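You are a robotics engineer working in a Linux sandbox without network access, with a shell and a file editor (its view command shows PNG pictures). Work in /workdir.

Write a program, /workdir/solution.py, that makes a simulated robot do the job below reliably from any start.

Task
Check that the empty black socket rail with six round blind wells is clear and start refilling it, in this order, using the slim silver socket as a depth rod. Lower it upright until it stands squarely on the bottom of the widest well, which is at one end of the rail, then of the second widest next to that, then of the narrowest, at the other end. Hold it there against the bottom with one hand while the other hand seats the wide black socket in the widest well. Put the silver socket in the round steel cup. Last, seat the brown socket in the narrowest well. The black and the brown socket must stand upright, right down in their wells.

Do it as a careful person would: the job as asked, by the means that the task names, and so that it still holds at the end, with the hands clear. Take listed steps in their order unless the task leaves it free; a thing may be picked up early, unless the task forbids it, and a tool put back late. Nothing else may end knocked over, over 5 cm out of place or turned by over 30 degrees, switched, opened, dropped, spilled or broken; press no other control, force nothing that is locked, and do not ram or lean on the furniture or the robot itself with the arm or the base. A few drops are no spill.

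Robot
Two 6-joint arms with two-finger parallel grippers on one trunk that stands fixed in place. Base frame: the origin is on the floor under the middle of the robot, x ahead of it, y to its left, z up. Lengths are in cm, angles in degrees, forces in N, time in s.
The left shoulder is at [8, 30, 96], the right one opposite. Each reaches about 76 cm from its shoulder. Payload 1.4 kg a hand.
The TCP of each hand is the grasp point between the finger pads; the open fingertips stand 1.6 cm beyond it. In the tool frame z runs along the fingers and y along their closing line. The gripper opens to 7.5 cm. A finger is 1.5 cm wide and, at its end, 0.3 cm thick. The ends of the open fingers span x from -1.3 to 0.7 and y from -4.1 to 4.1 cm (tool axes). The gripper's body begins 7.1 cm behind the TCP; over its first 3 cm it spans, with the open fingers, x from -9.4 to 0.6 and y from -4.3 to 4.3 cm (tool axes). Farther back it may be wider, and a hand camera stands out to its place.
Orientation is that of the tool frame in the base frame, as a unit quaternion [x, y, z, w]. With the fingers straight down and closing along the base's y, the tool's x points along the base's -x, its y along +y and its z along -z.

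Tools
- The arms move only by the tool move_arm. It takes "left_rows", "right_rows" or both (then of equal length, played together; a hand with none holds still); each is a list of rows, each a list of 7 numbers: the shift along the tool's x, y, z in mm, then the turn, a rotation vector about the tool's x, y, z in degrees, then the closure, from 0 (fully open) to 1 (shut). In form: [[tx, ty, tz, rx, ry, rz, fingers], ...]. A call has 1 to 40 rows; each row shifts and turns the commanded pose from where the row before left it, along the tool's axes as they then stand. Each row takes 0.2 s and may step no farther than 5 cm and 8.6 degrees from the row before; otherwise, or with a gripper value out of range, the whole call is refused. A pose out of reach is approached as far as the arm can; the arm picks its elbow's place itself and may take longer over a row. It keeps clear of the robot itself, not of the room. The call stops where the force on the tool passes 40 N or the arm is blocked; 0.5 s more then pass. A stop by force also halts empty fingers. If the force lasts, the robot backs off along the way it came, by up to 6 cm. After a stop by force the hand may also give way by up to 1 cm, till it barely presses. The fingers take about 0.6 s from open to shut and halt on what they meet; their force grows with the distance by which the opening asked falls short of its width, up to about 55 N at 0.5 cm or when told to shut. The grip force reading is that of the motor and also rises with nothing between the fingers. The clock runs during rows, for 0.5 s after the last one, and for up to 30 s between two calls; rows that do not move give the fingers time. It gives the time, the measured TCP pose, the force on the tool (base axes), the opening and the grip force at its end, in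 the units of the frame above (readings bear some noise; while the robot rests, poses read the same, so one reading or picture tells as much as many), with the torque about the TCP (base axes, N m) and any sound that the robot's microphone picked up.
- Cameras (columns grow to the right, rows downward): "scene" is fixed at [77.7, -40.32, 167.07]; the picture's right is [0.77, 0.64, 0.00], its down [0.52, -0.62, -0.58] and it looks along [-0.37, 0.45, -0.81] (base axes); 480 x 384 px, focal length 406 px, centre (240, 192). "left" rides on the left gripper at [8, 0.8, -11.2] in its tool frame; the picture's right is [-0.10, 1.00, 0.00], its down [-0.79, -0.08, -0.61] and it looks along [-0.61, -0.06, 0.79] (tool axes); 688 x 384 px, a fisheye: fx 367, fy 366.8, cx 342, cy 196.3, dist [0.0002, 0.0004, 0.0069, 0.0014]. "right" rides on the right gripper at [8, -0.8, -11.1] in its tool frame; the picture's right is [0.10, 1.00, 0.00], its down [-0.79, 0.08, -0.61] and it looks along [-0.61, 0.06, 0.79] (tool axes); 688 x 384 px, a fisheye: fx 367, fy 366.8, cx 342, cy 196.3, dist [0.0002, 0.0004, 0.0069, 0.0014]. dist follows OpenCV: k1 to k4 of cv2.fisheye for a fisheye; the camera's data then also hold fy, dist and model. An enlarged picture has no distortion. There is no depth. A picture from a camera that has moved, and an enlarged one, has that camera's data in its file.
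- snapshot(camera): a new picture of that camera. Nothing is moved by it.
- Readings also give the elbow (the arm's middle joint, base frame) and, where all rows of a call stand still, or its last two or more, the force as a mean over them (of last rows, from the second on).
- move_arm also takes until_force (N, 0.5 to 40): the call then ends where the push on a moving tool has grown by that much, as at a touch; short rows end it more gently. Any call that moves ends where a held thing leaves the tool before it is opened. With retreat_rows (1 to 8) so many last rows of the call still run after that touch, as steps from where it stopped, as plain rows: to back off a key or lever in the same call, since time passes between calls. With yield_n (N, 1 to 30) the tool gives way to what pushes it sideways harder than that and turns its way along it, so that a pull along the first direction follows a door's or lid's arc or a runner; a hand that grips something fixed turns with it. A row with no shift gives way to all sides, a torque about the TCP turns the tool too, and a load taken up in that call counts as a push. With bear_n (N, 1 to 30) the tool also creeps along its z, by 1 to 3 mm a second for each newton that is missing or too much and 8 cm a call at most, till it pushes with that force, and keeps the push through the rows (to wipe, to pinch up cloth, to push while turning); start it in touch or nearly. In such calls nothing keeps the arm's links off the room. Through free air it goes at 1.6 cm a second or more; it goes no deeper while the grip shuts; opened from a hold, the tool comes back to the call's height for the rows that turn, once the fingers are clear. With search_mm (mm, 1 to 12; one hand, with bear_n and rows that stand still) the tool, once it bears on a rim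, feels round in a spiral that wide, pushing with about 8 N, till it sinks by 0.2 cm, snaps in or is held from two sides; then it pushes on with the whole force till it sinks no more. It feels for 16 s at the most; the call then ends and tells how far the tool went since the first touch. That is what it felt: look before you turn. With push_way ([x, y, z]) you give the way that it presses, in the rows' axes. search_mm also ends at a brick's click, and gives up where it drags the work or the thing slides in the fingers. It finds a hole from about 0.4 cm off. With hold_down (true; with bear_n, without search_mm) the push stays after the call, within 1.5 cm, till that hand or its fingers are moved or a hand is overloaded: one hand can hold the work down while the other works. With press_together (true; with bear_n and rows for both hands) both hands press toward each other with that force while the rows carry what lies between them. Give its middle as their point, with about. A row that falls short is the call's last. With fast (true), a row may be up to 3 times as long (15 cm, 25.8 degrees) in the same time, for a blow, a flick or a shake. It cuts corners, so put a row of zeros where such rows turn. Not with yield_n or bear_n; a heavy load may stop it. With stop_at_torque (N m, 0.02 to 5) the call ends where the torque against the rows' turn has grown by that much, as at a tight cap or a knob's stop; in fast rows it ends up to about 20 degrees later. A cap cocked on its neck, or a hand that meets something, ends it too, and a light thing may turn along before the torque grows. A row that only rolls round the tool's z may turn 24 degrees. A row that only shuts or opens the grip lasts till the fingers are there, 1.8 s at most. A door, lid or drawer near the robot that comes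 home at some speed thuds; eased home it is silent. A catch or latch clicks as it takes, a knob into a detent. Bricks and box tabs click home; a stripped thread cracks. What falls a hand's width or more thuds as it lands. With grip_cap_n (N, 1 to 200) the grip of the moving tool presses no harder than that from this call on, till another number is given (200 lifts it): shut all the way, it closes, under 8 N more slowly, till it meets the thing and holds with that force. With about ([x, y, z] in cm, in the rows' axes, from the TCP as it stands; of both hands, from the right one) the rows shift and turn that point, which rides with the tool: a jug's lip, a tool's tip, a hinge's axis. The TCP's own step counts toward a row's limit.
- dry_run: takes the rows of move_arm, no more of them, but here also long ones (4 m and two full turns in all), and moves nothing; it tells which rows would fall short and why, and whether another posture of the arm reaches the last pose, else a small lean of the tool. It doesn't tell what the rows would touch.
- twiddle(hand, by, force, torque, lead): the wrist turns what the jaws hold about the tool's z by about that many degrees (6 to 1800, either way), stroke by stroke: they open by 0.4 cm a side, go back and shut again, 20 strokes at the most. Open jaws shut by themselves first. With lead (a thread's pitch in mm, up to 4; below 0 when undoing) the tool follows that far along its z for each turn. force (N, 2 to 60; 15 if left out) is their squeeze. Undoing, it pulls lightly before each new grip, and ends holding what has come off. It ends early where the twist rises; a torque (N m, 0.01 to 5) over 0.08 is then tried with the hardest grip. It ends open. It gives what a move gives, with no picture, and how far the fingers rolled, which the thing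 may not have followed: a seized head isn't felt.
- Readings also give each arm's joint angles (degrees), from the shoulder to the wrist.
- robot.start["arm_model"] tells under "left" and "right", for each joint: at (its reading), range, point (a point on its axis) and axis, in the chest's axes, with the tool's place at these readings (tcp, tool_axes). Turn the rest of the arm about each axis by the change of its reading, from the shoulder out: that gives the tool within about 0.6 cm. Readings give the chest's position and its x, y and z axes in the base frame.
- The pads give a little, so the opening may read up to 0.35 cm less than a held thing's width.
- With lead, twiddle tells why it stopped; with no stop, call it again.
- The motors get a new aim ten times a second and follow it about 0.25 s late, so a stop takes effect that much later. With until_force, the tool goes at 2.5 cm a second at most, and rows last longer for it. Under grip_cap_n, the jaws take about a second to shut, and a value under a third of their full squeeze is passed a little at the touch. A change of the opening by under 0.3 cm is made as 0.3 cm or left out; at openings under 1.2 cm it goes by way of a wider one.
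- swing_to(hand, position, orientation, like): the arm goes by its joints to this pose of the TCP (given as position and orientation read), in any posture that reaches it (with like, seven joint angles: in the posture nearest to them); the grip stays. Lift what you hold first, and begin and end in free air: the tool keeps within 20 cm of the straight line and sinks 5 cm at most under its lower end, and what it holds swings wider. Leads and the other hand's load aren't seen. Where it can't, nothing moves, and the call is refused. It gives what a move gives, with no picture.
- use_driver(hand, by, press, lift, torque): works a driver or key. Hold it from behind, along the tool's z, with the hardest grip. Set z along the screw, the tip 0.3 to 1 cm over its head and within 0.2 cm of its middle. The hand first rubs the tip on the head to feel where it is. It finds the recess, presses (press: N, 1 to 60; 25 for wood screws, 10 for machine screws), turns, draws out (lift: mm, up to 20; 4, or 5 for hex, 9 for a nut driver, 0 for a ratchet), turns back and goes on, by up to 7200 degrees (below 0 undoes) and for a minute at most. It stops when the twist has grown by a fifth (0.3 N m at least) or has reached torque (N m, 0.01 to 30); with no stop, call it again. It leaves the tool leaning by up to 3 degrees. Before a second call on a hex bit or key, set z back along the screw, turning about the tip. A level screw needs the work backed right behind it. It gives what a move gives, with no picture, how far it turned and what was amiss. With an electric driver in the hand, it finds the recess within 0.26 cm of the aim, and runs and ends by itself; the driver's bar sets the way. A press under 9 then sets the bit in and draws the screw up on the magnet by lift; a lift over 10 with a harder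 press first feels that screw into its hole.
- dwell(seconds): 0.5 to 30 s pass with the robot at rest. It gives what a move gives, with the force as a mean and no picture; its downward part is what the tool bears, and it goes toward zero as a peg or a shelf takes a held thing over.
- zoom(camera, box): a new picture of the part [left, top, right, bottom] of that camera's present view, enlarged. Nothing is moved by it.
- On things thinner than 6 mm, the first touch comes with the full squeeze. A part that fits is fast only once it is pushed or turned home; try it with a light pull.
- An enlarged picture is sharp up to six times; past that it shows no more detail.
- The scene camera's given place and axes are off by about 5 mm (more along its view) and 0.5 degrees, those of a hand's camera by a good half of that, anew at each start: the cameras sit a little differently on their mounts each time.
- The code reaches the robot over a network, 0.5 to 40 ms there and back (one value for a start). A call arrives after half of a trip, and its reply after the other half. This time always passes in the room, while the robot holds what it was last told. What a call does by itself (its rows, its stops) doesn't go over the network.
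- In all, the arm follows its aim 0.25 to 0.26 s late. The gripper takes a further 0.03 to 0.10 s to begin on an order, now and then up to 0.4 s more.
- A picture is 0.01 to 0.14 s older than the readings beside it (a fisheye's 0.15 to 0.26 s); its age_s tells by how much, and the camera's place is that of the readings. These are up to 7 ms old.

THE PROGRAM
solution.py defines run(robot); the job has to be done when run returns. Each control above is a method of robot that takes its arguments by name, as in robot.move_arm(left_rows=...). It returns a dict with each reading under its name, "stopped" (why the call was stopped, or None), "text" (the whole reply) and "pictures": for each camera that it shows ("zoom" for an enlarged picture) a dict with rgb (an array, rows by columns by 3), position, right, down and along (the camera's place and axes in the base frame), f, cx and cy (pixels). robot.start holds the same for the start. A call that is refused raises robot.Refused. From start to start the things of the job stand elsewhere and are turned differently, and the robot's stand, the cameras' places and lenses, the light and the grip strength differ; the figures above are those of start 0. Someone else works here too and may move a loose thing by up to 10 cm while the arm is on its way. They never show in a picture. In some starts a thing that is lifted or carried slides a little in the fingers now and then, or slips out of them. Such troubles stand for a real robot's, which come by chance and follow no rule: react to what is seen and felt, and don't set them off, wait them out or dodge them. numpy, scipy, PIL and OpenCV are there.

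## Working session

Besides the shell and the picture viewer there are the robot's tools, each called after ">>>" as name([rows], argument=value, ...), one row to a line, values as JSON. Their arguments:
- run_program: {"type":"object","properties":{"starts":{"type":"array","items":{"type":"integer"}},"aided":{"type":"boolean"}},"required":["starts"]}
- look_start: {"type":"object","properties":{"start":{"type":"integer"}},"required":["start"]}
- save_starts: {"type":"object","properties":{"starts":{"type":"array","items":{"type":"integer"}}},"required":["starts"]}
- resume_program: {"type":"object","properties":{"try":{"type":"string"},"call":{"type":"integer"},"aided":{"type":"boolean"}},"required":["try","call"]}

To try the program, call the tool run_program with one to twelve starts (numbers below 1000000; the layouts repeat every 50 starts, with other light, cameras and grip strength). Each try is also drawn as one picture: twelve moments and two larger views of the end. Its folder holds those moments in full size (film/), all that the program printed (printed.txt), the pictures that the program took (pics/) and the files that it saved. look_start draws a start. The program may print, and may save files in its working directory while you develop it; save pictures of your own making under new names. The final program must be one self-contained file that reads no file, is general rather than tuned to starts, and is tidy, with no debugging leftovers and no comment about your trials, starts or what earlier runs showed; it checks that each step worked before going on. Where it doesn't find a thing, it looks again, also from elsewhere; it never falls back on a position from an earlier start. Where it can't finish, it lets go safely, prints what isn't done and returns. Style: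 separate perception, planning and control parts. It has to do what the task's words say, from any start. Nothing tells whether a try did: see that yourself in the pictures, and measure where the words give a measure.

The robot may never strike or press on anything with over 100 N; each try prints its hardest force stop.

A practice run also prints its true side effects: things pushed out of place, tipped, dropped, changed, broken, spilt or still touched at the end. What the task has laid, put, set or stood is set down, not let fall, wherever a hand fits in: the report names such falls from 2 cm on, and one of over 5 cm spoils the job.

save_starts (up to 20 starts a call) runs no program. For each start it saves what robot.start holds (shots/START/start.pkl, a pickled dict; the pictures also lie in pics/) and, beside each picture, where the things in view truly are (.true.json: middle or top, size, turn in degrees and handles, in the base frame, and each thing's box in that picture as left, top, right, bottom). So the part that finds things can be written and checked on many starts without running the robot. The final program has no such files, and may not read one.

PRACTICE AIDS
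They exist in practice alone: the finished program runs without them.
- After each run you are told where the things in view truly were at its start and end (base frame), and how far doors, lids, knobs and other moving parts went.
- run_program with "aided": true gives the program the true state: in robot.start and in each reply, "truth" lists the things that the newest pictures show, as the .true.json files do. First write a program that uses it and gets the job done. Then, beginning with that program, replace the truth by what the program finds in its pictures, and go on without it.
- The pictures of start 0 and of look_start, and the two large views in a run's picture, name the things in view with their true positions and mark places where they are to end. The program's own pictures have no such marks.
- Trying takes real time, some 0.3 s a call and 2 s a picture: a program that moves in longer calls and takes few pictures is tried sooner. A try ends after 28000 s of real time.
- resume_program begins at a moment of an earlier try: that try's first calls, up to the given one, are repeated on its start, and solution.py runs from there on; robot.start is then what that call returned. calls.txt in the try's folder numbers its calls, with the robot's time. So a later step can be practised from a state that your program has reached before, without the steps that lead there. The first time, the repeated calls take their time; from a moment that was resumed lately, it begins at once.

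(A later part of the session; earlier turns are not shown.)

```bash
cd /workdir && ls && wc -l src/*.py && cat src/00_head.py src/10_geometry.py src/20_shapes.py
```

```text
dev
pics
runs
shots
solution.py
src
start0
   30 src/00_head.py
   97 src/10_geometry.py
  170 src/20_shapes.py
  212 src/30_view.py
   59 src/40_camera.py
  270 src/50_plan.py
  125 src/60_arm.py
  342 src/70_hand.py
  185 src/80_job.py
 1490 total
"""Sound three wells of the socket rail with the silver socket, then seat two sockets.

The arms are soft and their readings are a centimetre or two off, so all fine work is done
by eye. Each thing has a model of its edges, which is fitted to enlarged pictures. The scene
camera finds the things; a hand's camera then tells where that hand, and the socket in it,
truly are in relation to them. Touch is felt as a hand that stops following its command.

Lengths are in cm, in the base frame unless another is named.
"""
from collections import namedtuple
from contextlib import suppress
from itertools import product

import cv2
import numpy as np
from scipy.ndimage import gaussian_filter1d
from scipy.spatial.transform import Rotation

BENCH = 86.0                              # height of the bench top
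WORK_AREA = ((28, 88), (-46, 42))         # the part of it that is searched, in x and y


class Mishap(Exception):
    """A step did not work out; it may be tried again, once the `lost` things have been found."""

    def __init__(self, text, *lost):
        super().__init__(text)
        self.lost = list(lost)


# ======================================================================
# Geometry
# ======================================================================

UP = np.array([0.0, 0.0, 1.0])
LEVEL = np.array([1.0, 1.0, 0.0])


def unit(v):
    return np.asarray(v, float) / (np.linalg.norm(v) + 1e-12)


def turn(v):
    """Rotation matrix of a rotation vector (radians)."""
    return cv2.Rodrigues(np.asarray(v, float))[0]


def yaw(degrees):
    return turn(np.radians(degrees) * UP)


def heading_of(v):
    return np.degrees(np.arctan2(v[1], v[0]))


def turn_vector(R):
    return Rotation.from_matrix(R).as_rotvec()


def turn_onto(a, b):
    """The least rotation that takes direction a to direction b."""
    axis = np.cross(unit(a), unit(b))
    return turn(unit(axis) * np.arctan2(np.linalg.norm(axis), unit(a) @ unit(b)))


def degrees_between(a, b):
    return np.degrees(np.arccos(np.clip(unit(a) @ unit(b), -1, 1)))


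class Pose:
    """A rigid placement; `a @ b` composes poses or carries points."""

    def __init__(self, p=(0, 0, 0), R=np.eye(3)):
        self.p, self.R = np.array(p, float), np.array(R, float)

    def __matmul__(self, other):
        if isinstance(other, Pose):
            return Pose(self.R @ other.p + self.p, self.R @ other.R)
        return np.asarray(other, float) @ self.R.T + self.p

    @property
    def axis(self):
        return self.R[:, 2]

    @property
    def lean(self):
        return degrees_between(self.axis, UP)

    @property
    def lying(self):
        return self.lean > 50

    def inverse(self):
        return Pose(-self.R.T @ self.p, self.R.T)

    def shifted(self, by):
        return Pose(self.p + by, self.R)

    def turned(self, R, about):
        return Pose(about + R @ (self.p - about), R @ self.R)

    def towards(self, other, share):
        swing = turn_vector(other.R @ self.R.T)
        return Pose(self.p + share * (other.p - self.p), turn(share * swing) @ self.R)

    def gap(self, other):
        """Distance (cm) and angle (degrees) to another pose."""
        return (np.linalg.norm(other.p - self.p),
                np.degrees(np.linalg.norm(turn_vector(other.R @ self.R.T))))


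def spread(shift, angle, axes=np.eye(3)):
    """Covariance of a pose from standard deviations (cm, degrees) along `axes`."""
    deviation = np.r_[np.broadcast_to(shift, 3), np.radians(np.broadcast_to(angle, 3))]
    frame = np.kron(np.eye(2), axes)
    return frame @ np.diag(deviation ** 2) @ frame.T


def circle(radius, height, count=16):
    angle = np.linspace(0, 2 * np.pi, count, endpoint=False)
    return np.c_[radius * np.cos(angle), radius * np.sin(angle), np.full(count, height)]


def grid(*axes):
    return np.array(list(product(*axes)), float)


# ======================================================================
# Perception: what the things look like
# ======================================================================
# A shape's frame lies in the middle of its foot, z up. edges(eye) samples the edges seen
# from `eye`, one row each: place, direction, outward side, sign and weight. Sign 1 means
# that the outward side is the brighter one, 0 that it may be either.

ON_ITS_SIDE = turn([0, np.pi / 2, 0])


class Shape:
    grain = 0.1          # finest detail that a search for it uses
    ways = [Pose()]      # how it may stand on a spot
    fallen = []          # and how it may lie there
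    repeats = ()         # shifts after which it looks much the same

    def resting(self, pose):
        """The pose near this one in which it rests on the bench."""
        axis, height = (pose.axis * LEVEL, self.radius) if self.fallen and pose.lying else (UP, 0)
        return Pose(pose.p * LEVEL + (BENCH + height) * UP, turn_onto(pose.axis, axis) @ pose.R)


def straight(a, b, outward, count, sign, weight):
    a, b = np.asarray(a, float), np.asarray(b, float)
    share = (np.arange(count)[:, None] + 0.5) / count
    return np.hstack([a + share * (b - a),
                      np.tile(np.r_[unit(b - a), outward, sign, weight], (count, 1))])


def curved(centre, radius, bearing, half_angle, outward, count, sign, weight):
    """Samples of a level arc; `outward` None is away from its centre."""
    angle = bearing + half_angle * (2 * np.arange(count) + 1 - count) / count
    radial = np.c_[np.cos(angle), np.sin(angle), 0 * angle]
    outward = radial if outward is None else np.tile(outward, (count, 1))
    return np.hstack([centre + radius * radial, np.cross(UP, radial), outward,
                      np.tile([sign, weight], (count, 1))])


def flanks(eye, radius, low, high, count, sign, weight):
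    """The two straight outlines of an upright cylinder."""
    bearing = np.arctan2(eye[1], eye[0])
    half = np.arccos(min(1.0, radius / np.hypot(*eye[:2])))
    sides = [np.array([np.cos(a), np.sin(a), 0]) for a in (bearing - half, bearing + half)]
    return np.vstack([straight(radius * s + low * UP, radius * s + high * UP, s, count, sign, weight)
                      for s in sides])


class Socket(Shape):
    """A socket: a dark bore in its top, a band round its middle and a groove near its foot."""

    def __init__(self, name, radius, height, bore, groove, dark, bite):
        self.name, self.radius, self.height = name, radius, height
        self.bore, self.groove, self.sign = bore, groove, int(dark)
        self.bite = bite     # how far the fingers reach down from its top
        self.tops = self.corners = np.vstack([circle(radius, height), circle(radius, 0)])
        self.fallen = [Pose(R=yaw(angle)) @ Pose((-height / 2, 0, radius), ON_ITS_SIDE)
                       for angle in range(0, 360, 15)]

    def span(self, grip):
        """Its size between the fingers, when it has the pose `grip` in the tool frame."""
        return self.height if abs(grip.axis[1]) > 0.7 else 2 * self.radius

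    def edges(self, eye):
        near = np.arctan2(eye[1], eye[0])
        far = near + np.pi
        r, h = self.radius, self.height

        def arc(height, radius, bearing, outward, sign, weight):
            return curved(height * UP, radius, bearing, 1.25, outward, 16, sign, weight)

        rows = [flanks(eye, r, 0.1, h - 0.15, 28, self.sign, 1),
                arc(0.0, r - 0.015, near if eye[2] > 0 else far, -UP, self.sign, 1),
                arc(h - 0.02, r - 0.06, far if eye[2] > h else near, UP, self.sign, 1),
                arc(h - 0.09, r, near, UP, 0, 0.6),
                arc(h / 2 + 0.05, r, near, UP, 0, 0.5),
                arc(h / 2 - 0.09, r, near, UP, 0, 0.5),
                arc(self.groove + 0.04, r, near, UP, 1, 0.5),
                arc(self.groove - 0.04, r, near, -UP, 1, 0.5)]
        if eye[2] - h > 0.2 * np.hypot(*eye[:2]):
            rows.append(curved((h - 0.08) * UP, self.bore, near, np.pi, None, 24, 1,
                               0.5 if self.sign else 1.5))
        return np.vstack(rows)


class Rail(Shape):
    """The rail; its x runs from the narrowest well to the widest."""

    name = "socket rail"
    grain = 0.25
    ways = [Pose(R=yaw(angle)) for angle in range(0, 360, 6)]
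    repeats = ((-3.3, 0, 0), (3.3, 0, 0))
    FLOOR, RIM = 0.4, 2.23
    WELLS = ((8.008, 1.709), (4.365, 1.584), (0.917, 1.522),
             (-2.401, 1.459), (-5.527, 1.334), (-8.465, 1.275))     # place along it, radius
    corners = grid((-10.05, 10.05), (-2.05, 2.05), (0, RIM))
    tops = grid(np.linspace(-10, 10, 21), (-2, 0, 2), (RIM,))

    def bottom(self, well):
        return np.array([self.WELLS[well][0], 0, self.FLOOR])

    def edges(self, eye):
        signs = np.array([(1, 1, 1), (-1, 1, 1), (-1, -1, 1), (1, -1, 1)])
        faces = np.array([(0, 1, 0), (-1, 0, 0), (0, -1, 0), (1, 0, 0)])
        top, foot = signs * (10.044, 2.032, 2.111), signs * (9.935, 1.977, -0.05)
        facing = np.sum(faces * (eye - top), 1) > 0
        rows = [curved(np.array([along, 0, self.RIM]), radius, 0, np.pi, None, 32, 1, 0.7)
                for along, radius in self.WELLS]
        for k, face in enumerate(faces):
            ends, long = [k, (k + 1) % 4], k % 2 == 0
            count = 60 if long else 12
            if facing[k]:
                rows.append(straight(*foot[ends], face - UP, count, 1, 0.6))
                rows.append(straight(*top[ends], face, count, 0, 0.5))
            else:
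                rows.append(straight(*top[ends], face + UP, count, 1, 1 if long else 0.2))
            if facing[k] != facing[k - 1]:
                rows.append(straight(top[k] - 1.6 * UP, top[k], face + faces[k - 1], 10, 1, 1.5))
        return np.vstack(rows)


class Cup(Shape):
    name = "steel cup"
    grain = 0.2
    FLOOR, RIM = 0.25, 5.0
    tops = circle(4.92, RIM, 60)
    corners = np.vstack([circle(5, 0), circle(5, RIM)])

    def edges(self, eye):
        near = np.arctan2(eye[1], eye[0])
        return np.vstack([curved(4.91 * UP, 4.99, near + np.pi, 1.45, None, 50, 1, 1),
                          curved(4.96 * UP, 4.844, near, 1.5, None, 50, 1, 1),
                          curved(0.03 * UP, 4.79, near, 1.1, -UP, 40, 0, 0.5),
                          flanks(eye, 4.96, 0.4, 4.7, 16, 0, 0.7)])


class Fingers(Shape):
    """The gripper, in the tool frame; edges() are those of the fully open fingers."""

    OPEN = 7.5
    corners = grid((-3, 0.6), (-4.4, 4.4), (-1.5, 1.6))

    def edges(self, eye):
        rows = []
        for side in (-1, 1):
            inner, flip = np.array([0, side * self.OPEN / 2, 0]), np.array([1, side, 1])
            for a, b, outward, count, weight in (
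                    ((0.6, 0.3, 1.35), (0.6, 0.63, -0.5), (0, 1, 0), 20, 1),
                    ((-0.93, 0.03, 1.35), (-3.02, 0.03, -1.5), (0, -1, 0), 20, 1),
                    ((0.6, 0.08, 1.54), (0.6, 0.18, 1.54), (1, 0, 1), 3, 2)):
                rows.append(straight(inner + flip * a, inner + flip * b, flip * outward, count, 1, weight))
        return np.vstack(rows)

    @staticmethod
    def parts(width):
        """Corners of the convex parts that a hand's camera sees."""
        tip = [(0.6, 0, 1.6), (0.6, 0.27, 1.6), (-0.8, 0, 1.6),
               (0.6, 0, -0.8), (0.6, 0.7, -0.8), (-2.5, 0, -0.8)]
        root = tip[3:] + [(0.6, 0, -7), (0.6, 2.6, -4.5), (0.6, 2.6, -7), (-6.5, 0, -7)]
        fingers = [(np.array(part) + (0, width / 2, 0)) * (1, side, 1)
                   for part in (tip, root) for side in (-1, 1)]
        return fingers + [grid((-9.4, 0.6), (-4.5, 4.5), (-7.1, -10))]


SILVER = Socket("silver socket", 0.77, 5.0, 0.414, 0.95, dark=False, bite=2.1)
BLACK = Socket("black socket", 1.593, 3.0, 1.107, 0.5, dark=True, bite=1.9)
BROWN = Socket("brown socket", 1.15, 4.0, 0.726, 0.76, dark=True, bite=1.9)
RAIL, CUP, FINGERS = Rail(), Cup(), Fingers()
WIDEST, SECOND, NARROWEST = 0, 1, 5
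```

```bash
cd /workdir && cat src/30_view.py src/40_camera.py
```

```text
# ======================================================================
# Perception: fitting shapes to pictures
# ======================================================================

Contour = namedtuple("Contour", "points pixels normals sign weight share")
Belief = namedtuple("Belief", "pose cov pivot")     # cov: of a shift, and a turn about pivot
Match = namedtuple("Match", "pose cov score share merit")

EVIDENCE = 150.0      # as how many independent edge points a whole outline counts
CONVINCING = 0.42     # least score at which a fit is believed


class View:
    """An undistorted picture, the place of its camera and what blocks its sight."""

    def __init__(self, picture, pose):
        self.pose, self.f, self.rgb = pose, picture["f"], picture["rgb"]
        self.centre = np.array([picture["cx"], picture["cy"]]) - 0.5
        self.gray = self.rgb.mean(2, dtype=np.float32)
        self.size = np.array(self.gray.shape[::-1])
        self.blocked_beyond = np.full(self.gray.shape, np.inf, np.float32)
        self.pyramid = {}

    def project(self, points):
        local = self.pose.inverse() @ points
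        depth = np.maximum(local[..., 2], 0.1)
        return self.centre + self.f * local[..., :2] / depth[..., None], depth

    def pixels_per_cm(self, point):
        return self.f / self.project(point)[1]

    def sees(self, points):
        pixels, depth = self.project(points)
        seen = (pixels > 4).all(1) & (pixels < self.size - 5).all(1) & (depth > 1)
        column, row = pixels[seen].round().astype(int).T
        seen[seen] = depth[seen] < self.blocked_beyond[row, column]
        return seen

    def onto_bench(self, shape, pose):
        """The pose slid along the line of sight until the shape rests on the bench."""
        sight = pose.p - self.pose.p
        return pose.shifted(sight * (shape.resting(pose).p - pose.p)[2] / sight[2])

    def block(self, corners, depth=None):
        """Mark the hull of `corners` as hiding all that lies beyond `depth`."""
        pixels, depths = self.project(corners)
        if depths.min() < 1:
            return
        hull = cv2.convexHull(np.clip(pixels, -9000, 9000).round().astype(np.int32))
        mask = cv2.fillConvexPoly(np.zeros(self.gray.shape, np.uint8), hull, 1)
        cv2.polylines(mask, [hull], True, 1, int(4 + 0.1 * self.f / depths.mean()))
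        depth = depths.mean() if depth is None else depth
        self.blocked_beyond[mask > 0] = np.minimum(self.blocked_beyond[mask > 0], depth)

    def contour(self, shape, pose, floor=None):
        """A shape's edge samples in the picture; with `floor`, only those seen above it."""
        rows = shape.edges(pose.inverse() @ self.pose.p)
        points = pose @ rows[:, :3]
        pixels = self.project(points)[0]
        along, outward = (self.project(points + 0.01 * rows[:, k:k + 3] @ pose.R.T)[0] - pixels
                          for k in (3, 6))
        normals = along[:, ::-1] * [-1, 1] / (np.linalg.norm(along, axis=1)[:, None] + 1e-12)
        normals[np.sum(normals * outward, 1) < 0] *= -1
        keep = np.ones(len(rows), bool) if floor is None else self.sees(points) & (points[:, 2] > floor)
        weight = rows[keep, 10] / rows[:, 10].sum()
        return Contour(points[keep], pixels[keep], normals[keep], rows[keep, 9], weight, weight.sum())

    def slopes(self, step):
        """Edge directions, with and without sign, in a copy `step` times smaller."""
        if step not in self.pyramid:
            small = cv2.resize(np.log(self.gray + 20), None, fx=1 / step, fy=1 / step,
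                               interpolation=cv2.INTER_AREA)
            small = cv2.GaussianBlur(small, (0, 0), 0.9)
            x, y = cv2.Sobel(small, -1, 1, 0) / 8, cv2.Sobel(small, -1, 0, 1) / 8
            x, y = np.array([x, y]) / (np.hypot(x, y) + 0.015)
            free = cv2.resize(np.float32(self.blocked_beyond > 0), small.shape[::-1])
            self.pyramid[step] = np.dstack([x, y, x * x - y * y, 2 * x * y]) * free[..., None]
        return self.pyramid[step]

    def edges_near(self, contour, reach):
        """Offsets along each sample's normal, and strengths, of its four best edges."""
        steps = np.arange(-reach - 4, reach + 5)
        sideways = contour.normals[:, ::-1] * [1, -1]
        across = contour.pixels[:, None] + contour.normals[:, None] * steps[:, None]
        strip = np.mean([cv2.remap(self.gray, np.float32(across + k * sideways[:, None]), None,
                                   cv2.INTER_LINEAR, borderMode=cv2.BORDER_REPLICATE)
                         for k in range(-3, 4)], 0)
        level = gaussian_filter1d(strip, 1.0, axis=1)[:, 4:-4]
        slope = gaussian_filter1d(strip, 1.0, axis=1, order=1)
        slope = np.where(contour.sign[:, None] == 0, abs(slope), slope)
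        before, here, after = slope[:, 3:-5], slope[:, 4:-4], slope[:, 5:-3]
        peak = (here > before) & (here >= after) & (here > 0)
        bend = np.minimum(before - 2 * here + after, -1e-6)
        offsets = steps[4:-4] + peak * 0.5 * (before - after) / bend
        contrast = peak * here / (0.7 + 0.012 * level)
        best = np.argsort(-contrast, axis=1)[:, :4]
        contrast = np.take_along_axis(contrast, best, 1)
        strength = contrast ** 2 / (1 + contrast ** 2) * (0.7 + 0.15 * np.log1p(contrast))
        return np.take_along_axis(offsets, best, 1), strength

    def sensitivity(self, contour, pivot):
        """Pixels along each normal per unit of shift, and of turn about `pivot`."""
        depth = self.project(contour.points)[1]
        radial = np.sum(contour.normals * (contour.pixels - self.centre), 1)
        per_shift = np.c_[self.f * contour.normals, -radial] / depth[:, None] @ self.pose.R.T
        return np.hstack([per_shift, np.cross(contour.points - pivot, per_shift)])


def slide(view, shape, pose, radius):
    """Slide a shape's outline over the picture; returns the best response and pose near by."""
    scale = view.pixels_per_cm(pose.p)
    step = 2 ** max(0, round(2 * np.log2(shape.grain * scale)) / 2)
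    field, contour = view.slopes(step), view.contour(shape, pose)
    cells = np.round((contour.pixels + 0.5) / step - 0.5).astype(int)
    first, size, room = cells.min(0), np.ptp(cells, axis=0) + 1, int(radius * scale / step) + 1
    if size.max() > 600:
        return 0.0, pose
    x, y = contour.normals.T
    plain = 1 - 0.7 * contour.sign
    stencil = np.zeros((size[1], size[0], 4), np.float32)
    np.add.at(stencil, tuple((cells - first).T[::-1]), contour.weight[:, None] * np.c_[
        x * contour.sign, y * contour.sign, (x * x - y * y) * plain, 2 * x * y * plain])
    patch = cv2.warpAffine(field, np.c_[np.eye(2), room - first], tuple(map(int, size + 2 * room)),
                           flags=cv2.INTER_NEAREST)
    _, response, _, spot = cv2.minMaxLoc(cv2.matchTemplate(patch, stencil, cv2.TM_CCORR))
    return response, pose.shifted(view.pose.R[:, :2] @ (np.array(spot) - room) * step / scale)


def refine(view, shape, belief, pose, floor=-np.inf, trials=32):
    """Draw a shape's edges from `pose` onto those of the picture, within what `belief` allows."""
    prior = np.linalg.inv(belief.cov)
    random = np.random.default_rng(0)
    scale = view.pixels_per_cm(pose.p)
    noise = 0.6 + 0.008 * scale
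    for reach in (int(4 + 3 * shape.grain * scale), int(4 + 0.1 * scale), int(3 + 0.03 * scale)):
        contour = view.contour(shape, pose, floor)
        if contour.share < 0.12:
            return Match(pose, belief.cov, 0.0, 0.0, -np.inf)
        pivot = pose @ (belief.pose.inverse() @ belief.pivot)
        strayed = np.r_[pivot - belief.pivot, turn_vector(pose.R @ belief.pose.R.T)]
        offsets, strengths = view.edges_near(contour, reach)
        J = view.sensitivity(contour, pivot)
        scatter = np.linalg.inv((J.T * contour.weight) @ J / (reach / 2.5) ** 2 + prior)
        steps = random.standard_normal((trials, 6)) @ np.linalg.cholesky(scatter).T
        steps[0] = 0
        for width in np.geomspace(max(noise, reach / 4), noise, 7):
            closeness = 1 / (1 + ((offsets - (steps @ J.T)[..., None]) / width) ** 2)
            pick = (strengths * closeness).argmax(2)[..., None]
            trust = np.take_along_axis(strengths * closeness ** 2, pick, 2)[..., 0]
            trust *= EVIDENCE * contour.weight / width ** 2
            aims = np.take_along_axis(offsets[None], pick, 2)[..., 0]
            information = (J.T * trust[:, None]) @ J + prior
            steps = np.linalg.solve(information, ((trust * aims) @ J - prior @ strayed)[..., None])[..., 0]
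        misses = offsets - (steps @ J.T)[..., None]
        support = (strengths / (1 + (misses / noise) ** 2)).max(2) @ contour.weight
        merit = support - np.sum((steps + strayed) @ prior * (steps + strayed), 1) / EVIDENCE
        best = merit.argmax()
        pose = pose.turned(turn(steps[best, 3:]), pivot).shifted(steps[best, :3])
    return Match(pose, np.linalg.inv(information[best]), support[best] / contour.share,
                 contour.share, merit[best])


def locate(view, shape, belief, radius, floor=-np.inf):
    """The best fit of a shape within about `radius` of where it is believed to be."""
    samples = np.random.default_rng(0).standard_normal((16, 6)) @ np.linalg.cholesky(belief.cov).T
    sight = unit(belief.pose.p - view.pose.p)
    starts = []
    for sample in samples:
        guess = belief.pose.turned(turn(sample[3:]), belief.pose.p).shifted(sight * (sample[:3] @ sight))
        starts.append(slide(view, shape, guess, radius))
    starts = [belief.pose] + [pose for _, pose in sorted(starts, key=lambda start: -start[0])[:4]]
    match = max((refine(view, shape, belief, pose, floor) for pose in starts), key=lambda m: m.merit)
    for pose in [match.pose.shifted(match.pose.R @ shift) for shift in shape.repeats]:
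        rival = refine(view, shape, belief._replace(pose=pose), pose, floor)
        if rival.score > match.score + 0.06 and rival.share > 0.25:
            match = rival
    return match


def find(view, shape, doubt, may_have_fallen):
    """Search the work area for a shape; `doubt` is the covariance of the camera's own pose."""
    height = view.pose.p[2] - BENCH
    spacing = (5 + 30 * shape.grain) * np.clip(height / 70, 0.4, 1)
    spots = grid(*(np.arange(low + spacing / 2, high, spacing) for low, high in WORK_AREA), (BENCH,))
    pixels = view.project(spots)[0] / view.size
    spots = spots[(abs(pixels - 0.5) < 0.6).all(1)]
    matches = []
    for ways, askew in ((shape.ways, 3), (shape.fallen if may_have_fallen else [], 6)):
        hints = [slide(view, shape, way.shifted(spot), 0.7 * spacing) for spot in spots for way in ways]
        for _, pose in sorted(hints, key=lambda hint: -hint[0])[:8]:
            pose = view.onto_bench(shape, pose)
            loose = doubt + spread((1, 1, 0.1), (0.1, 0.1, askew))
            matches.append(locate(view, shape, Belief(pose, loose, pose.p), 1.0))
    best = max(matches, key=lambda match: match.merit, default=None)
    if best is None or best.score < CONVINCING + 0.1 or best.share < 0.5:
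        return None
    near_by = height < 50       # then its size tells its distance
    return shape.resting(best.pose if near_by else view.onto_bench(shape, best.pose))


def clutter(view):
    """Tops of whatever may stand where the picture does not show bare bench."""
    spots = grid(*(np.arange(low - 6, high, 1.0) for low, high in WORK_AREA), (BENCH,))
    spots = spots[view.sees(spots)]
    column, row = view.project(spots)[0].round().astype(int).T
    colour = cv2.blur(view.rgb, (5, 5))[row, column] + 1.0
    warmth, light = np.log(colour[:, 0] / colour[:, 2]), colour.sum(1)
    lit = light > np.median(light)
    odd = (abs(warmth - np.median(warmth[lit])) > 0.2) | (light < 0.3 * np.median(light[lit]))
    return spots[odd] + 3.5 * UP


# ======================================================================
# Perception: taking pictures
# ======================================================================

SCENE_DOUBT = spread(0.8, 0.6)      # how well the scene camera's pose is known
HAND_DOUBT = spread(1.8, 3.0)       # and that of a hand's camera, before it has seen anything


def camera_pose(picture):
    axes = np.column_stack([picture["right"], picture["down"], picture["along"]])
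    return Pose(picture["position"], Rotation.from_matrix(axes).as_matrix())


def scene_view(robot, tiles=4):
    """The scene camera's picture of the work area, put together from enlarged parts."""
    whole = robot.start["pictures"]["scene"]
    pose, (height, width) = camera_pose(whole), whole["rgb"].shape[:2]
    spots = grid(*(np.arange(low, high, 2.0) for low, high in WORK_AREA), (BENCH, BENCH + 5))
    size = np.array([width, height]) // tiles
    needed = {tuple(cell) for cell in (View(whole, pose).project(spots)[0] // size).astype(int)}
    rgb = cv2.resize(whole["rgb"], None, fx=tiles, fy=tiles)
    for column, row in sorted(needed & set(product(range(tiles), repeat=2))):
        box = np.r_[size * (column, row), size * (column + 1, row + 1)].tolist()
        part = robot.zoom(camera="scene", box=box)["pictures"]["zoom"]["rgb"]
        rgb[row * height:(row + 1) * height, column * width:(column + 1) * width] = part
    return View({"rgb": rgb, **{key: tiles * whole[key] for key in ("f", "cx", "cy")}}, pose)


class HandCamera:
    """The fisheye camera on a hand; `mount` is its pose in the tool frame."""

    def __init__(self, robot, side, tool):
        self.robot, self.side = robot, side
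        self.lens = robot.start["pictures"][side]
        self.mount = tool.inverse() @ camera_pose(self.lens)
        self.checked = False

    def view(self, tool, points, margin):
        """An enlarged picture that takes in `points` and `margin` cm round them."""
        pose = tool @ self.mount
        local = pose.inverse() @ points
        across = np.linalg.norm(local[:, :2], axis=1)[:, None] + 1e-9
        pixels = self.lens["f"] * local[:, :2] / across * np.arctan2(across, local[:, 2:])
        pixels += (self.lens["cx"], self.lens["cy"])
        room = self.lens["f"] * margin / np.linalg.norm(local, axis=1).min()
        size = np.array(self.lens["rgb"].shape[1::-1])
        low = np.clip(pixels.min(0) - room, (100, 0), size - (160, 60))
        high = np.clip(pixels.max(0) + room, low + 60, size - (100, 0))
        reply = self.robot.zoom(camera=self.side, box=np.r_[low, high].astype(int).tolist())
        return View(reply["pictures"]["zoom"], pose)

    def check_mount(self):
        """Correct the mount by where the fully open fingers appear."""
        view = self.view(Pose(), FINGERS.corners, 0.6)
        match = locate(view, FINGERS, Belief(Pose(), spread(0.3, 0.3), np.zeros(3)), 0.8)
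        if match.score > 0.6:
            self.mount, self.checked = match.pose.inverse() @ self.mount, True
```

```bash
cd /workdir && cat src/50_plan.py src/60_arm.py
```

```text
# ======================================================================
# Planning
# ======================================================================

PINCH = np.array([0.1, 0.0, 1.2])       # where a socket's axis crosses the pads (tool frame)
FINGERTIP = np.array([0.6, 0.0, 1.6])   # the lowest corner of a tilted hand
PLAY = 2.4                              # how much wider than a socket the fingers open
ABOVE_ALL = 7.0                         # height over the bench that clears all things of the job

Berth = namedtuple("Berth", "foot lean drop cost")   # a place to bring a socket to


class World:
    """Where the things stand. A socket in a hand has no place."""

    def __init__(self):
        self.places = {}
        self.seated = {}                  # socket: its well
        self.clutter = np.empty((0, 3))   # tops of unknown things
        self.front = np.inf               # the least x at which there is known to be bench

    def put(self, shape, pose):
        self.places[shape] = pose
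        for socket, well in list(self.seated.items()):
            self.seat(socket, well)

    def seat(self, socket, well):
        self.seated[socket] = well
        self.places[socket] = Pose(self.bottom(well))

    def take(self, socket):
        self.seated.pop(socket, None)
        return self.places.pop(socket)

    def bottom(self, well):
        return self.places[RAIL] @ RAIL.bottom(well)

    def wells_round(self, socket):
        """The wells close to a socket's place that are wide enough for it, nearest first."""
        if socket not in self.places:
            return []
        gaps = {well: np.linalg.norm(self.bottom(well) - self.places[socket].p)
                for well, (_, radius) in enumerate(RAIL.WELLS) if radius > socket.radius}
        return sorted((well for well in gaps if gaps[well] < 2.8), key=gaps.get)

    def tops(self, without):
        return np.vstack([np.empty((0, 3))] + [pose @ shape.tops for shape, pose in self.places.items()
                                               if shape not in without])


class Reach:
    """How far an arm reaches, worked out from the places of its joints."""

    def __init__(self, start, side):
        model = start["arm_model"][side]
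        chest = Pose(start["chest position"], np.transpose(start["chest axes"]))
        base, shoulder, _, elbow, knuckle, _, roll = np.array(model["point"])
        tool = Pose(model["tcp"], np.transpose(model["tool_axes"]))
        wrist = roll + tool.axis * ((model["point"][5] - roll) @ tool.axis)
        self.base = chest @ (base * LEVEL + shoulder * UP)
        self.offset = np.linalg.norm((shoulder - base) * LEVEL)
        self.upper, self.fore, self.link = np.linalg.norm(
            [elbow - shoulder, knuckle - elbow, wrist - knuckle], axis=1)
        self.wrist = tool.inverse() @ wrist
        self.most_bend = (degrees_between(knuckle - elbow, tool.axis)
                          + model["range"][4][1] - model["at"][4])
        self.most_roll = model["range"][6][1]

    def outward(self, point):
        return unit((point - self.base) * LEVEL)

    def bearing(self, point):
        return heading_of(point - self.base)

    def slack(self, pose):
        """About how many cm are to spare at this pose: in the arm's length, the wrist's bend and its roll."""
        wrist = pose @ self.wrist
        plane = np.array([self.outward(wrist), UP])
        along = unit(plane @ pose.axis)
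        out, up = plane @ (wrist - self.base) - self.link * along - (self.offset, 0)
        span = np.hypot(out, up)
        cosine = (self.fore ** 2 + span ** 2 - self.upper ** 2) / (2 * self.fore * span)
        bend = np.arctan2(up, out) - np.arccos(np.clip(cosine, -1, 1)) - np.arctan2(*along[::-1])
        roll = 90 - heading_of(np.cross(UP, plane[0]) @ pose.R)
        return (self.upper + self.fore - span, (self.most_bend - 5 - np.degrees(bend)) / 4,
                (self.most_roll - 5 - abs((roll + 180) % 360 - 180)) / 4)

    def pull_in(self, pose, spare):
        """The shift towards the shoulder that leaves the arm `spare` cm of its length."""
        return -max(0, spare - self.slack(pose)[0]) * self.outward(pose.p)


def tool_axes(heading, tilt):
    """Fingers tilted from straight down towards `heading`, closing along a level line."""
    return yaw(heading) @ turn([0, -np.radians(tilt), 0]) @ np.diag([-1.0, 1.0, -1.0])


def pinching(point, R):
    """The tool pose with axes `R` that has `point` between its pads, or as nearly as the bench allows."""
    pose = Pose(point - R @ PINCH, R)
    lowest = (pose @ [FINGERTIP, FINGERTIP - (1.6, 0, 0)])[:, 2].min()
    return pose.shifted(max(0, BENCH + 0.25 - lowest) * UP)


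def standoff(pose, height):
    """The pose raised by `height`; beyond the first few cm it also draws back."""
    return pose.shifted(height * UP + 0.6 * max(0, height - 3.5) * unit(pose.R[:, 0] * LEVEL))


# Balls (x, y, z and radius, in the tool frame) that fill out a hand
CAMERA_BALLS = grid((5, 8.4), (-0.8, 0.8), (-11.8,), (1.9,))
BODY_BALLS = np.vstack([grid((-2.4, -6.5), (-2, 2), (-9.8,), (3.2,)),
                        grid((-4.4,), (0,), (-15, -21, -27), (5,)), CAMERA_BALLS])


def hand_balls(width):
    z = np.linspace(1.0, -6.0, 11)
    radius = np.interp(z, (-6, 1), (2.4, 0.6))
    return np.vstack([np.c_[0.6 - radius, side * (width / 2 + 0.25 * radius), z, radius]
                      for side in (-1, 1)] + [BODY_BALLS])


def clearance(pose, balls, tops):
    """Least gap between the balls and upright columns that end at `tops`."""
    gaps = (pose @ balls[:, :3])[:, None] - tops
    gaps[..., 2] = np.maximum(gaps[..., 2], 0)
    return np.min(np.linalg.norm(gaps, axis=2) - balls[:, 3:], initial=np.inf)


def cheapest(options):
    return min(options, key=lambda option: option[0])


class Planner:
    """Chooses poses for one hand that it can reach and that keep it clear of things."""

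    SLANTS = (0, -12, 12, -25, 25, -40, 40)      # headings tried, from straight outward

    def __init__(self, reach, world, error, other_hand):
        self.reach, self.world = reach, world
        self.to_reading = error.inverse()
        centres, radii = other_hand @ BODY_BALLS[:, :3], BODY_BALLS[:, 3]
        self.busy = np.vstack([centre + circle(radius, radius, 6) for centre, radius in zip(centres, radii)])

    def obstacles(self, without):
        return np.vstack([self.world.tops(without), self.busy])

    def cost(self, pose, width, tops):
        slack = min(self.reach.slack(pose.shifted(3 * UP) @ self.to_reading))
        if slack < 0.2:
            return np.inf
        lowest = np.min((pose @ BODY_BALLS[:, :3])[:, 2] - BODY_BALLS[:, 3])
        gap = min(clearance(pose, hand_balls(width), tops), lowest - BENCH - 0.5)
        if gap < 0:
            return np.inf
        unsure = clearance(pose, CAMERA_BALLS, self.world.clutter)
        return (0.3 * max(0, 3.2 - slack) ** 2 + 1.5 * max(0, 1.3 - gap) ** 2
                + 0.4 * np.clip(1 - unsure, 0, 2) ** 2)

    def holding(self, grip, berth, slant):
        """The tool pose that holds a socket, gripped at `grip`, in a berth."""
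        R = tool_axes(self.reach.bearing(berth.foot) + slant, 30)
        lean = np.radians(berth.lean)
        axis = np.cos(lean) * UP - np.sin(lean) * self.reach.outward(berth.foot)
        R = turn_onto(R @ grip.axis, axis) @ R
        return Pose(berth.foot - R @ grip.p, R)

    def delivery(self, socket, grip, berths):
        """Cost, berth and slant of the best way to bring a gripped socket to one of `berths`."""
        tops = self.obstacles(without=(socket, RAIL))
        best = (np.inf, None, 0)
        for berth, slant in product(berths, self.SLANTS):
            cost = berth.cost + 0.01 * abs(slant)
            if cost < best[0]:
                cost += self.cost(self.holding(grip, berth, slant), 2 * socket.radius + 1, tops)
                best = cheapest([best, (cost, berth, slant)])
        return best

    def toll(self, socket, grip, errands):
        """Cost of bringing a gripped socket to one berth of each list in `errands`."""
        return sum(self.delivery(socket, grip, berths)[0] for berths in errands)

    def grasp(self, socket, place, errands):
        """Cost and tool pose of the best grasp of a socket by its top that also serves `errands`."""
        tops = self.obstacles(without=(socket,))
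        sides = [(0.01 * abs(slant), yaw(self.reach.bearing(place.p) + slant)) for slant in self.SLANTS]
        if place.lying:
            sides = [(0, yaw(heading_of(place.axis)) @ ON_ITS_SIDE)]
        best = (np.inf, None)
        for shallow, tilt in product((0, 0.5, 1), range(15, 64, 3)):
            R = tool_axes(0, tilt)
            point = place @ ((socket.height - socket.bite + shallow + (R @ (PINCH - FINGERTIP))[2]) * UP)
            options = [(cost, pinching(point, side @ R)) for cost, side in sides]
            cost, pose = cheapest((cost + self.cost(pose, 2 * socket.radius + PLAY, tops), pose)
                                  for cost, pose in options)
            cost += 0.03 * abs(tilt - 24) + 8 * shallow ** 3
            if cost < best[0]:
                best = cheapest([best, (cost + self.toll(socket, pose.inverse() @ place, errands), pose)])
        return best

    def shunt(self, socket, place):
        """Tool poses that take a lying socket and lay it where it can be stood up, or nearer to that.

        The wrist can stand it up only if it lies close by and across the arm.
        """
        tops, middle = self.obstacles(without=(socket,)), place @ (socket.height / 2 * UP)
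        moves = []
        for berth in self.on_bench(socket, self.reach.base + 44 * self.reach.outward(middle))[:16]:
            for across in (-105, -90, -55, 55, 90, 105):
                swing = self.reach.bearing(berth.foot) + across - heading_of(place.axis)
                move = Pose().turned(yaw(swing), middle).shifted((berth.foot - middle) * LEVEL)
                moves.append((berth.cost + min(15, self.grasp(socket, move @ place, [])[0]), move))
        options = [(np.inf, None)]
        for angle, tilt in product(range(0, 360, 90), range(0, 60, 10)):
            pick = pinching(middle, tool_axes(heading_of(place.axis) + angle, tilt))
            width = socket.span(pick.inverse() @ place) + PLAY
            first = self.cost(pick, width, tops)
            options += [(first + cost + self.cost(move @ pick, width, tops), (pick, move @ pick))
                        for cost, move in moves if first < np.inf and move.gap(Pose())[1] < 130]
        return cheapest(options)[1]

    def headway(self, socket, grip, pose):
        """The height over the bench at which a socket's foot can be carried past this pose."""
        balls = np.vstack([np.r_[grip @ (socket.radius * UP), socket.radius], hand_balls(2 * socket.radius)])
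        centres, foot, tops = pose @ balls[:, :3], pose @ grip.p, self.world.tops(without=(socket,))
        near = np.linalg.norm((centres[:, None] - tops) * LEVEL, axis=2) < balls[:, 3:] + 1.8
        known = (tops[:, 2] - (centres[:, 2:] - balls[:, 3:] - foot[2]))[near]
        unknown = self.world.clutter[np.linalg.norm((self.world.clutter - foot) * LEVEL, axis=1) < 1.2, 2]
        return min(ABOVE_ALL, np.max(np.r_[known, unknown] - BENCH, initial=0.9) + 2.1)

    def ramp(self, socket, grip, start, goal):
        """The least heights of the foot at the two ends of a straight way from `start` to `goal`."""
        shares = np.linspace(0, 1, 20)
        needs = np.array([self.headway(socket, grip, start.towards(goal, share)) for share in shares])
        last = max(needs[10:].max(), (goal @ grip.p)[2] - BENCH)
        return np.max((needs - shares * last)[:10] / (1 - shares[:10])), last

    def lookout(self, spot, slant):
        """A pose from which the camera has the bench round `spot` in view, if there is room for it."""
        heading = self.reach.bearing(spot) + slant
        pose = Pose(spot * LEVEL + yaw(heading) @ (-10, 0, BENCH + 15), tool_axes(heading, 22))
        pose = pose.shifted(self.reach.pull_in(pose, 4))
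        return pose if self.cost(pose, FINGERS.OPEN, self.busy) < 2 else None

    def in_well(self, well, lean=0):
        return [Berth(self.world.bottom(well), lean, 0, 0)]

    def on_bench(self, socket, near, leans=(0,)):
        """Free spots on the bench round `near`."""
        def gap(spot, tops):
            return np.linalg.norm((tops - spot) * LEVEL, axis=1).min(initial=99)

        tops, steps, berths = self.world.tops(without=(socket,)), np.arange(-9, 10, 3), []
        for spot in near * LEVEL + grid(steps, steps, (BENCH,)):
            inland = spot[0] - self.world.front
            if inland > 0 and gap(spot, tops) > socket.radius + 1.5:
                cost = (0.1 * np.linalg.norm((spot - near) * LEVEL) + 0.2 * max(0, 3 - inland)
                        + 0.3 * max(0, 6 - gap(spot, tops)) + max(0, 3 - gap(spot, self.world.clutter)))
                berths += [Berth(spot, lean, 0, cost + 0.1 * abs(lean)) for lean in leans]
        return sorted(berths, key=lambda berth: berth.cost)

    def in_cup(self):
        """Upright on the cup's floor if that can be reached, else nearer, leaning or higher."""
        middle = self.world.places[CUP].p + CUP.FLOOR * UP
        berths = [Berth(middle - near * self.reach.outward(middle) + drop * UP, lean, drop,
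                        0.15 * near + 0.06 * lean + (drop > 0) + drop ** 2)
                  for near, lean, drop in product((0, 1, 2, 2.8), (0, 10, 20, 30), (0, 0.7, 1.4, 2.2, 3))]
        return sorted(berths, key=lambda berth: berth.cost)


# ======================================================================
# Control: moving an arm
# ======================================================================

class Arm:
    """Steers one arm by its readings, corrected by what its camera has seen."""

    STEP = 0.35        # by how much the command sinks at a time when feeling for a touch
    SPLAY, NOD = 0.55, 1.2        # cm outward and degrees upward that a hand gives, per cm pressed
    UNSEEN = spread(1.3, 3.0)     # how far the readings may be off

    def __init__(self, robot, side):
        self.robot, self.side = robot, side
        self.reach = Reach(robot.start, side)
        self.read(robot.start)
        self.axes = self.reading.R       # the commanded orientation, along which rows count
        self.closure = 0.0
        self.tip = PINCH                 # the point that is steered (tool frame)
        self.load = np.zeros(6)          # shift and turn of the command since the hand touched
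        self.error, self.cov = Pose(), self.UNSEEN

    def read(self, reply):
        self.reading = Pose(reply[self.side + "_position"],
                            Rotation.from_quat(reply[self.side + "_orientation"]).as_matrix())
        self.width = reply[self.side + "_grip_width"]

    @property
    def pose(self):
        return self.reading @ self.error

    def may_be_at(self, pose):
        distance, angle = self.reading.gap(pose)
        return distance < 6 and angle < 14

    def correct(self, pose, cov):
        self.error, self.cov = self.reading.inverse() @ pose, cov

    def mistrust(self):
        self.error, self.cov = Pose().towards(self.error, 0.6), self.UNSEEN

    def play(self, rows):
        before = self.reading
        reply = self.robot.move_arm(**{self.side + "_rows": rows})
        self.read(reply)
        distance, angle = before.gap(self.reading)
        self.cov = self.cov + spread(min(1.2, 0.04 + 0.04 * distance + 0.02 * angle),
                                     min(2.5, 0.15 + 0.07 * distance + 0.05 * angle))
        if reply["stopped"] or Pose(R=self.axes).gap(Pose(R=self.reading.R))[1] > 8:
            self.axes = self.reading.R
        if reply["stopped"]:
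            self.load = np.zeros(6)
            raise Mishap(f"the {self.side} arm stopped: {reply['stopped']}")

    def push(self, shift, swing=np.zeros(3)):
        """Shift the command's tip, and turn the command about it."""
        start = Pose(R=self.axes)
        end = start.turned(turn(swing), start @ self.tip).shifted(shift)
        distance, angle = start.gap(end)
        stride = 1.2 if self.closure == 1 else 2.0      # gently with something in hand
        count = int(min(38, max(distance, angle / 2) / stride + 1))
        poses = [start.towards(end, np.sin(a) ** 2) for a in np.linspace(0, np.pi / 2, count + 1)]
        steps = [a.inverse() @ b for a, b in zip(poses, poses[1:])] + [Pose()] * 2
        self.axes = end.R
        self.play([np.r_[10 * step.p, np.degrees(turn_vector(step.R)), self.closure].tolist()
                   for step in steps])

    def miss(self, goal):
        """Shift of the tip and turn that are still wanting to reach `goal`."""
        aim = goal @ self.error.inverse()
        return aim @ self.tip - self.reading @ self.tip, turn_vector(aim.R @ self.reading.R.T)

    def settle(self, goal, across=0.4, height=0.5, degrees=2.5, tries=5):
        """Go to `goal` and keep correcting until the hand is that near; tells whether it is."""
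        self.ease()
        goal = goal.shifted(self.reach.pull_in(goal @ self.error.inverse(), 0))
        for attempt in range(tries + 1):
            shift, swing = self.miss(goal)
            distance, askew = np.linalg.norm(shift), np.degrees(np.linalg.norm(swing)) > degrees
            if np.hypot(*shift[:2]) < across and abs(shift[2]) < height and not askew:
                return True
            if attempt > 2 and distance > 2:
                raise Mishap(f"the {self.side} hand can't get where it should")
            if attempt < tries:
                far = distance > 1.2
                rise = 1 if far else 0.7 if abs(shift[2]) > height / 2 else 0
                self.push(shift * (LEVEL * (1 if far else 0.85) + UP * rise),
                          swing * (1 if far or askew else 0.3))
        return False

    def sink(self, goal, press, touch=0.0, lowest=-1.5):
        """Go down the plumb line of `goal` until the hand bears on something or is `lowest` above it.

        It bears once the command has gone `press` cm on without it; that must be more while
        the hand is well above the height `touch` at which it should. Returns its height over `goal`.
        """
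        outward = self.reach.outward(goal.p)
        brace = np.r_[-self.SPLAY * outward, np.radians(self.NOD) * np.cross(UP, outward)]
        shift, swing = self.miss(goal)
        while -shift[2] > lowest and -self.load[2] < press + 1.3 * (-shift[2] > touch + 0.45):
            step = np.r_[0.8 * shift * LEVEL - self.STEP * UP, 0.5 * swing]
            if self.load[2] and -shift[2] < 1.0:
                step = step * (0.4, 0.4, 1, 0.6, 0.6, 0.6) + self.STEP * brace
            self.push(step[:3], step[3:])
            before, (shift, swing) = shift[2], self.miss(goal)
            step[2] += max(0, shift[2] - before)
            self.load = self.load + step if step[2] < -0.55 * self.STEP else np.zeros(6)
        return -shift[2]

    def ease(self):
        """Take the push off what the hand bears on."""
        load, self.load = self.load, np.zeros(6)
        if load.any():
            self.push(-load[:3], -load[3:])

    def rise(self, height):
        self.settle(self.pose.shifted(height * UP))

    def open(self, width):
        self.closure = float(np.clip(1 - width / FINGERS.OPEN, 0, 1))
        self.play([[0, 0, 0, 0, 0, 0, self.closure]] * 4)

    def wait(self, seconds):
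        self.read(self.robot.dwell(seconds=seconds))
```

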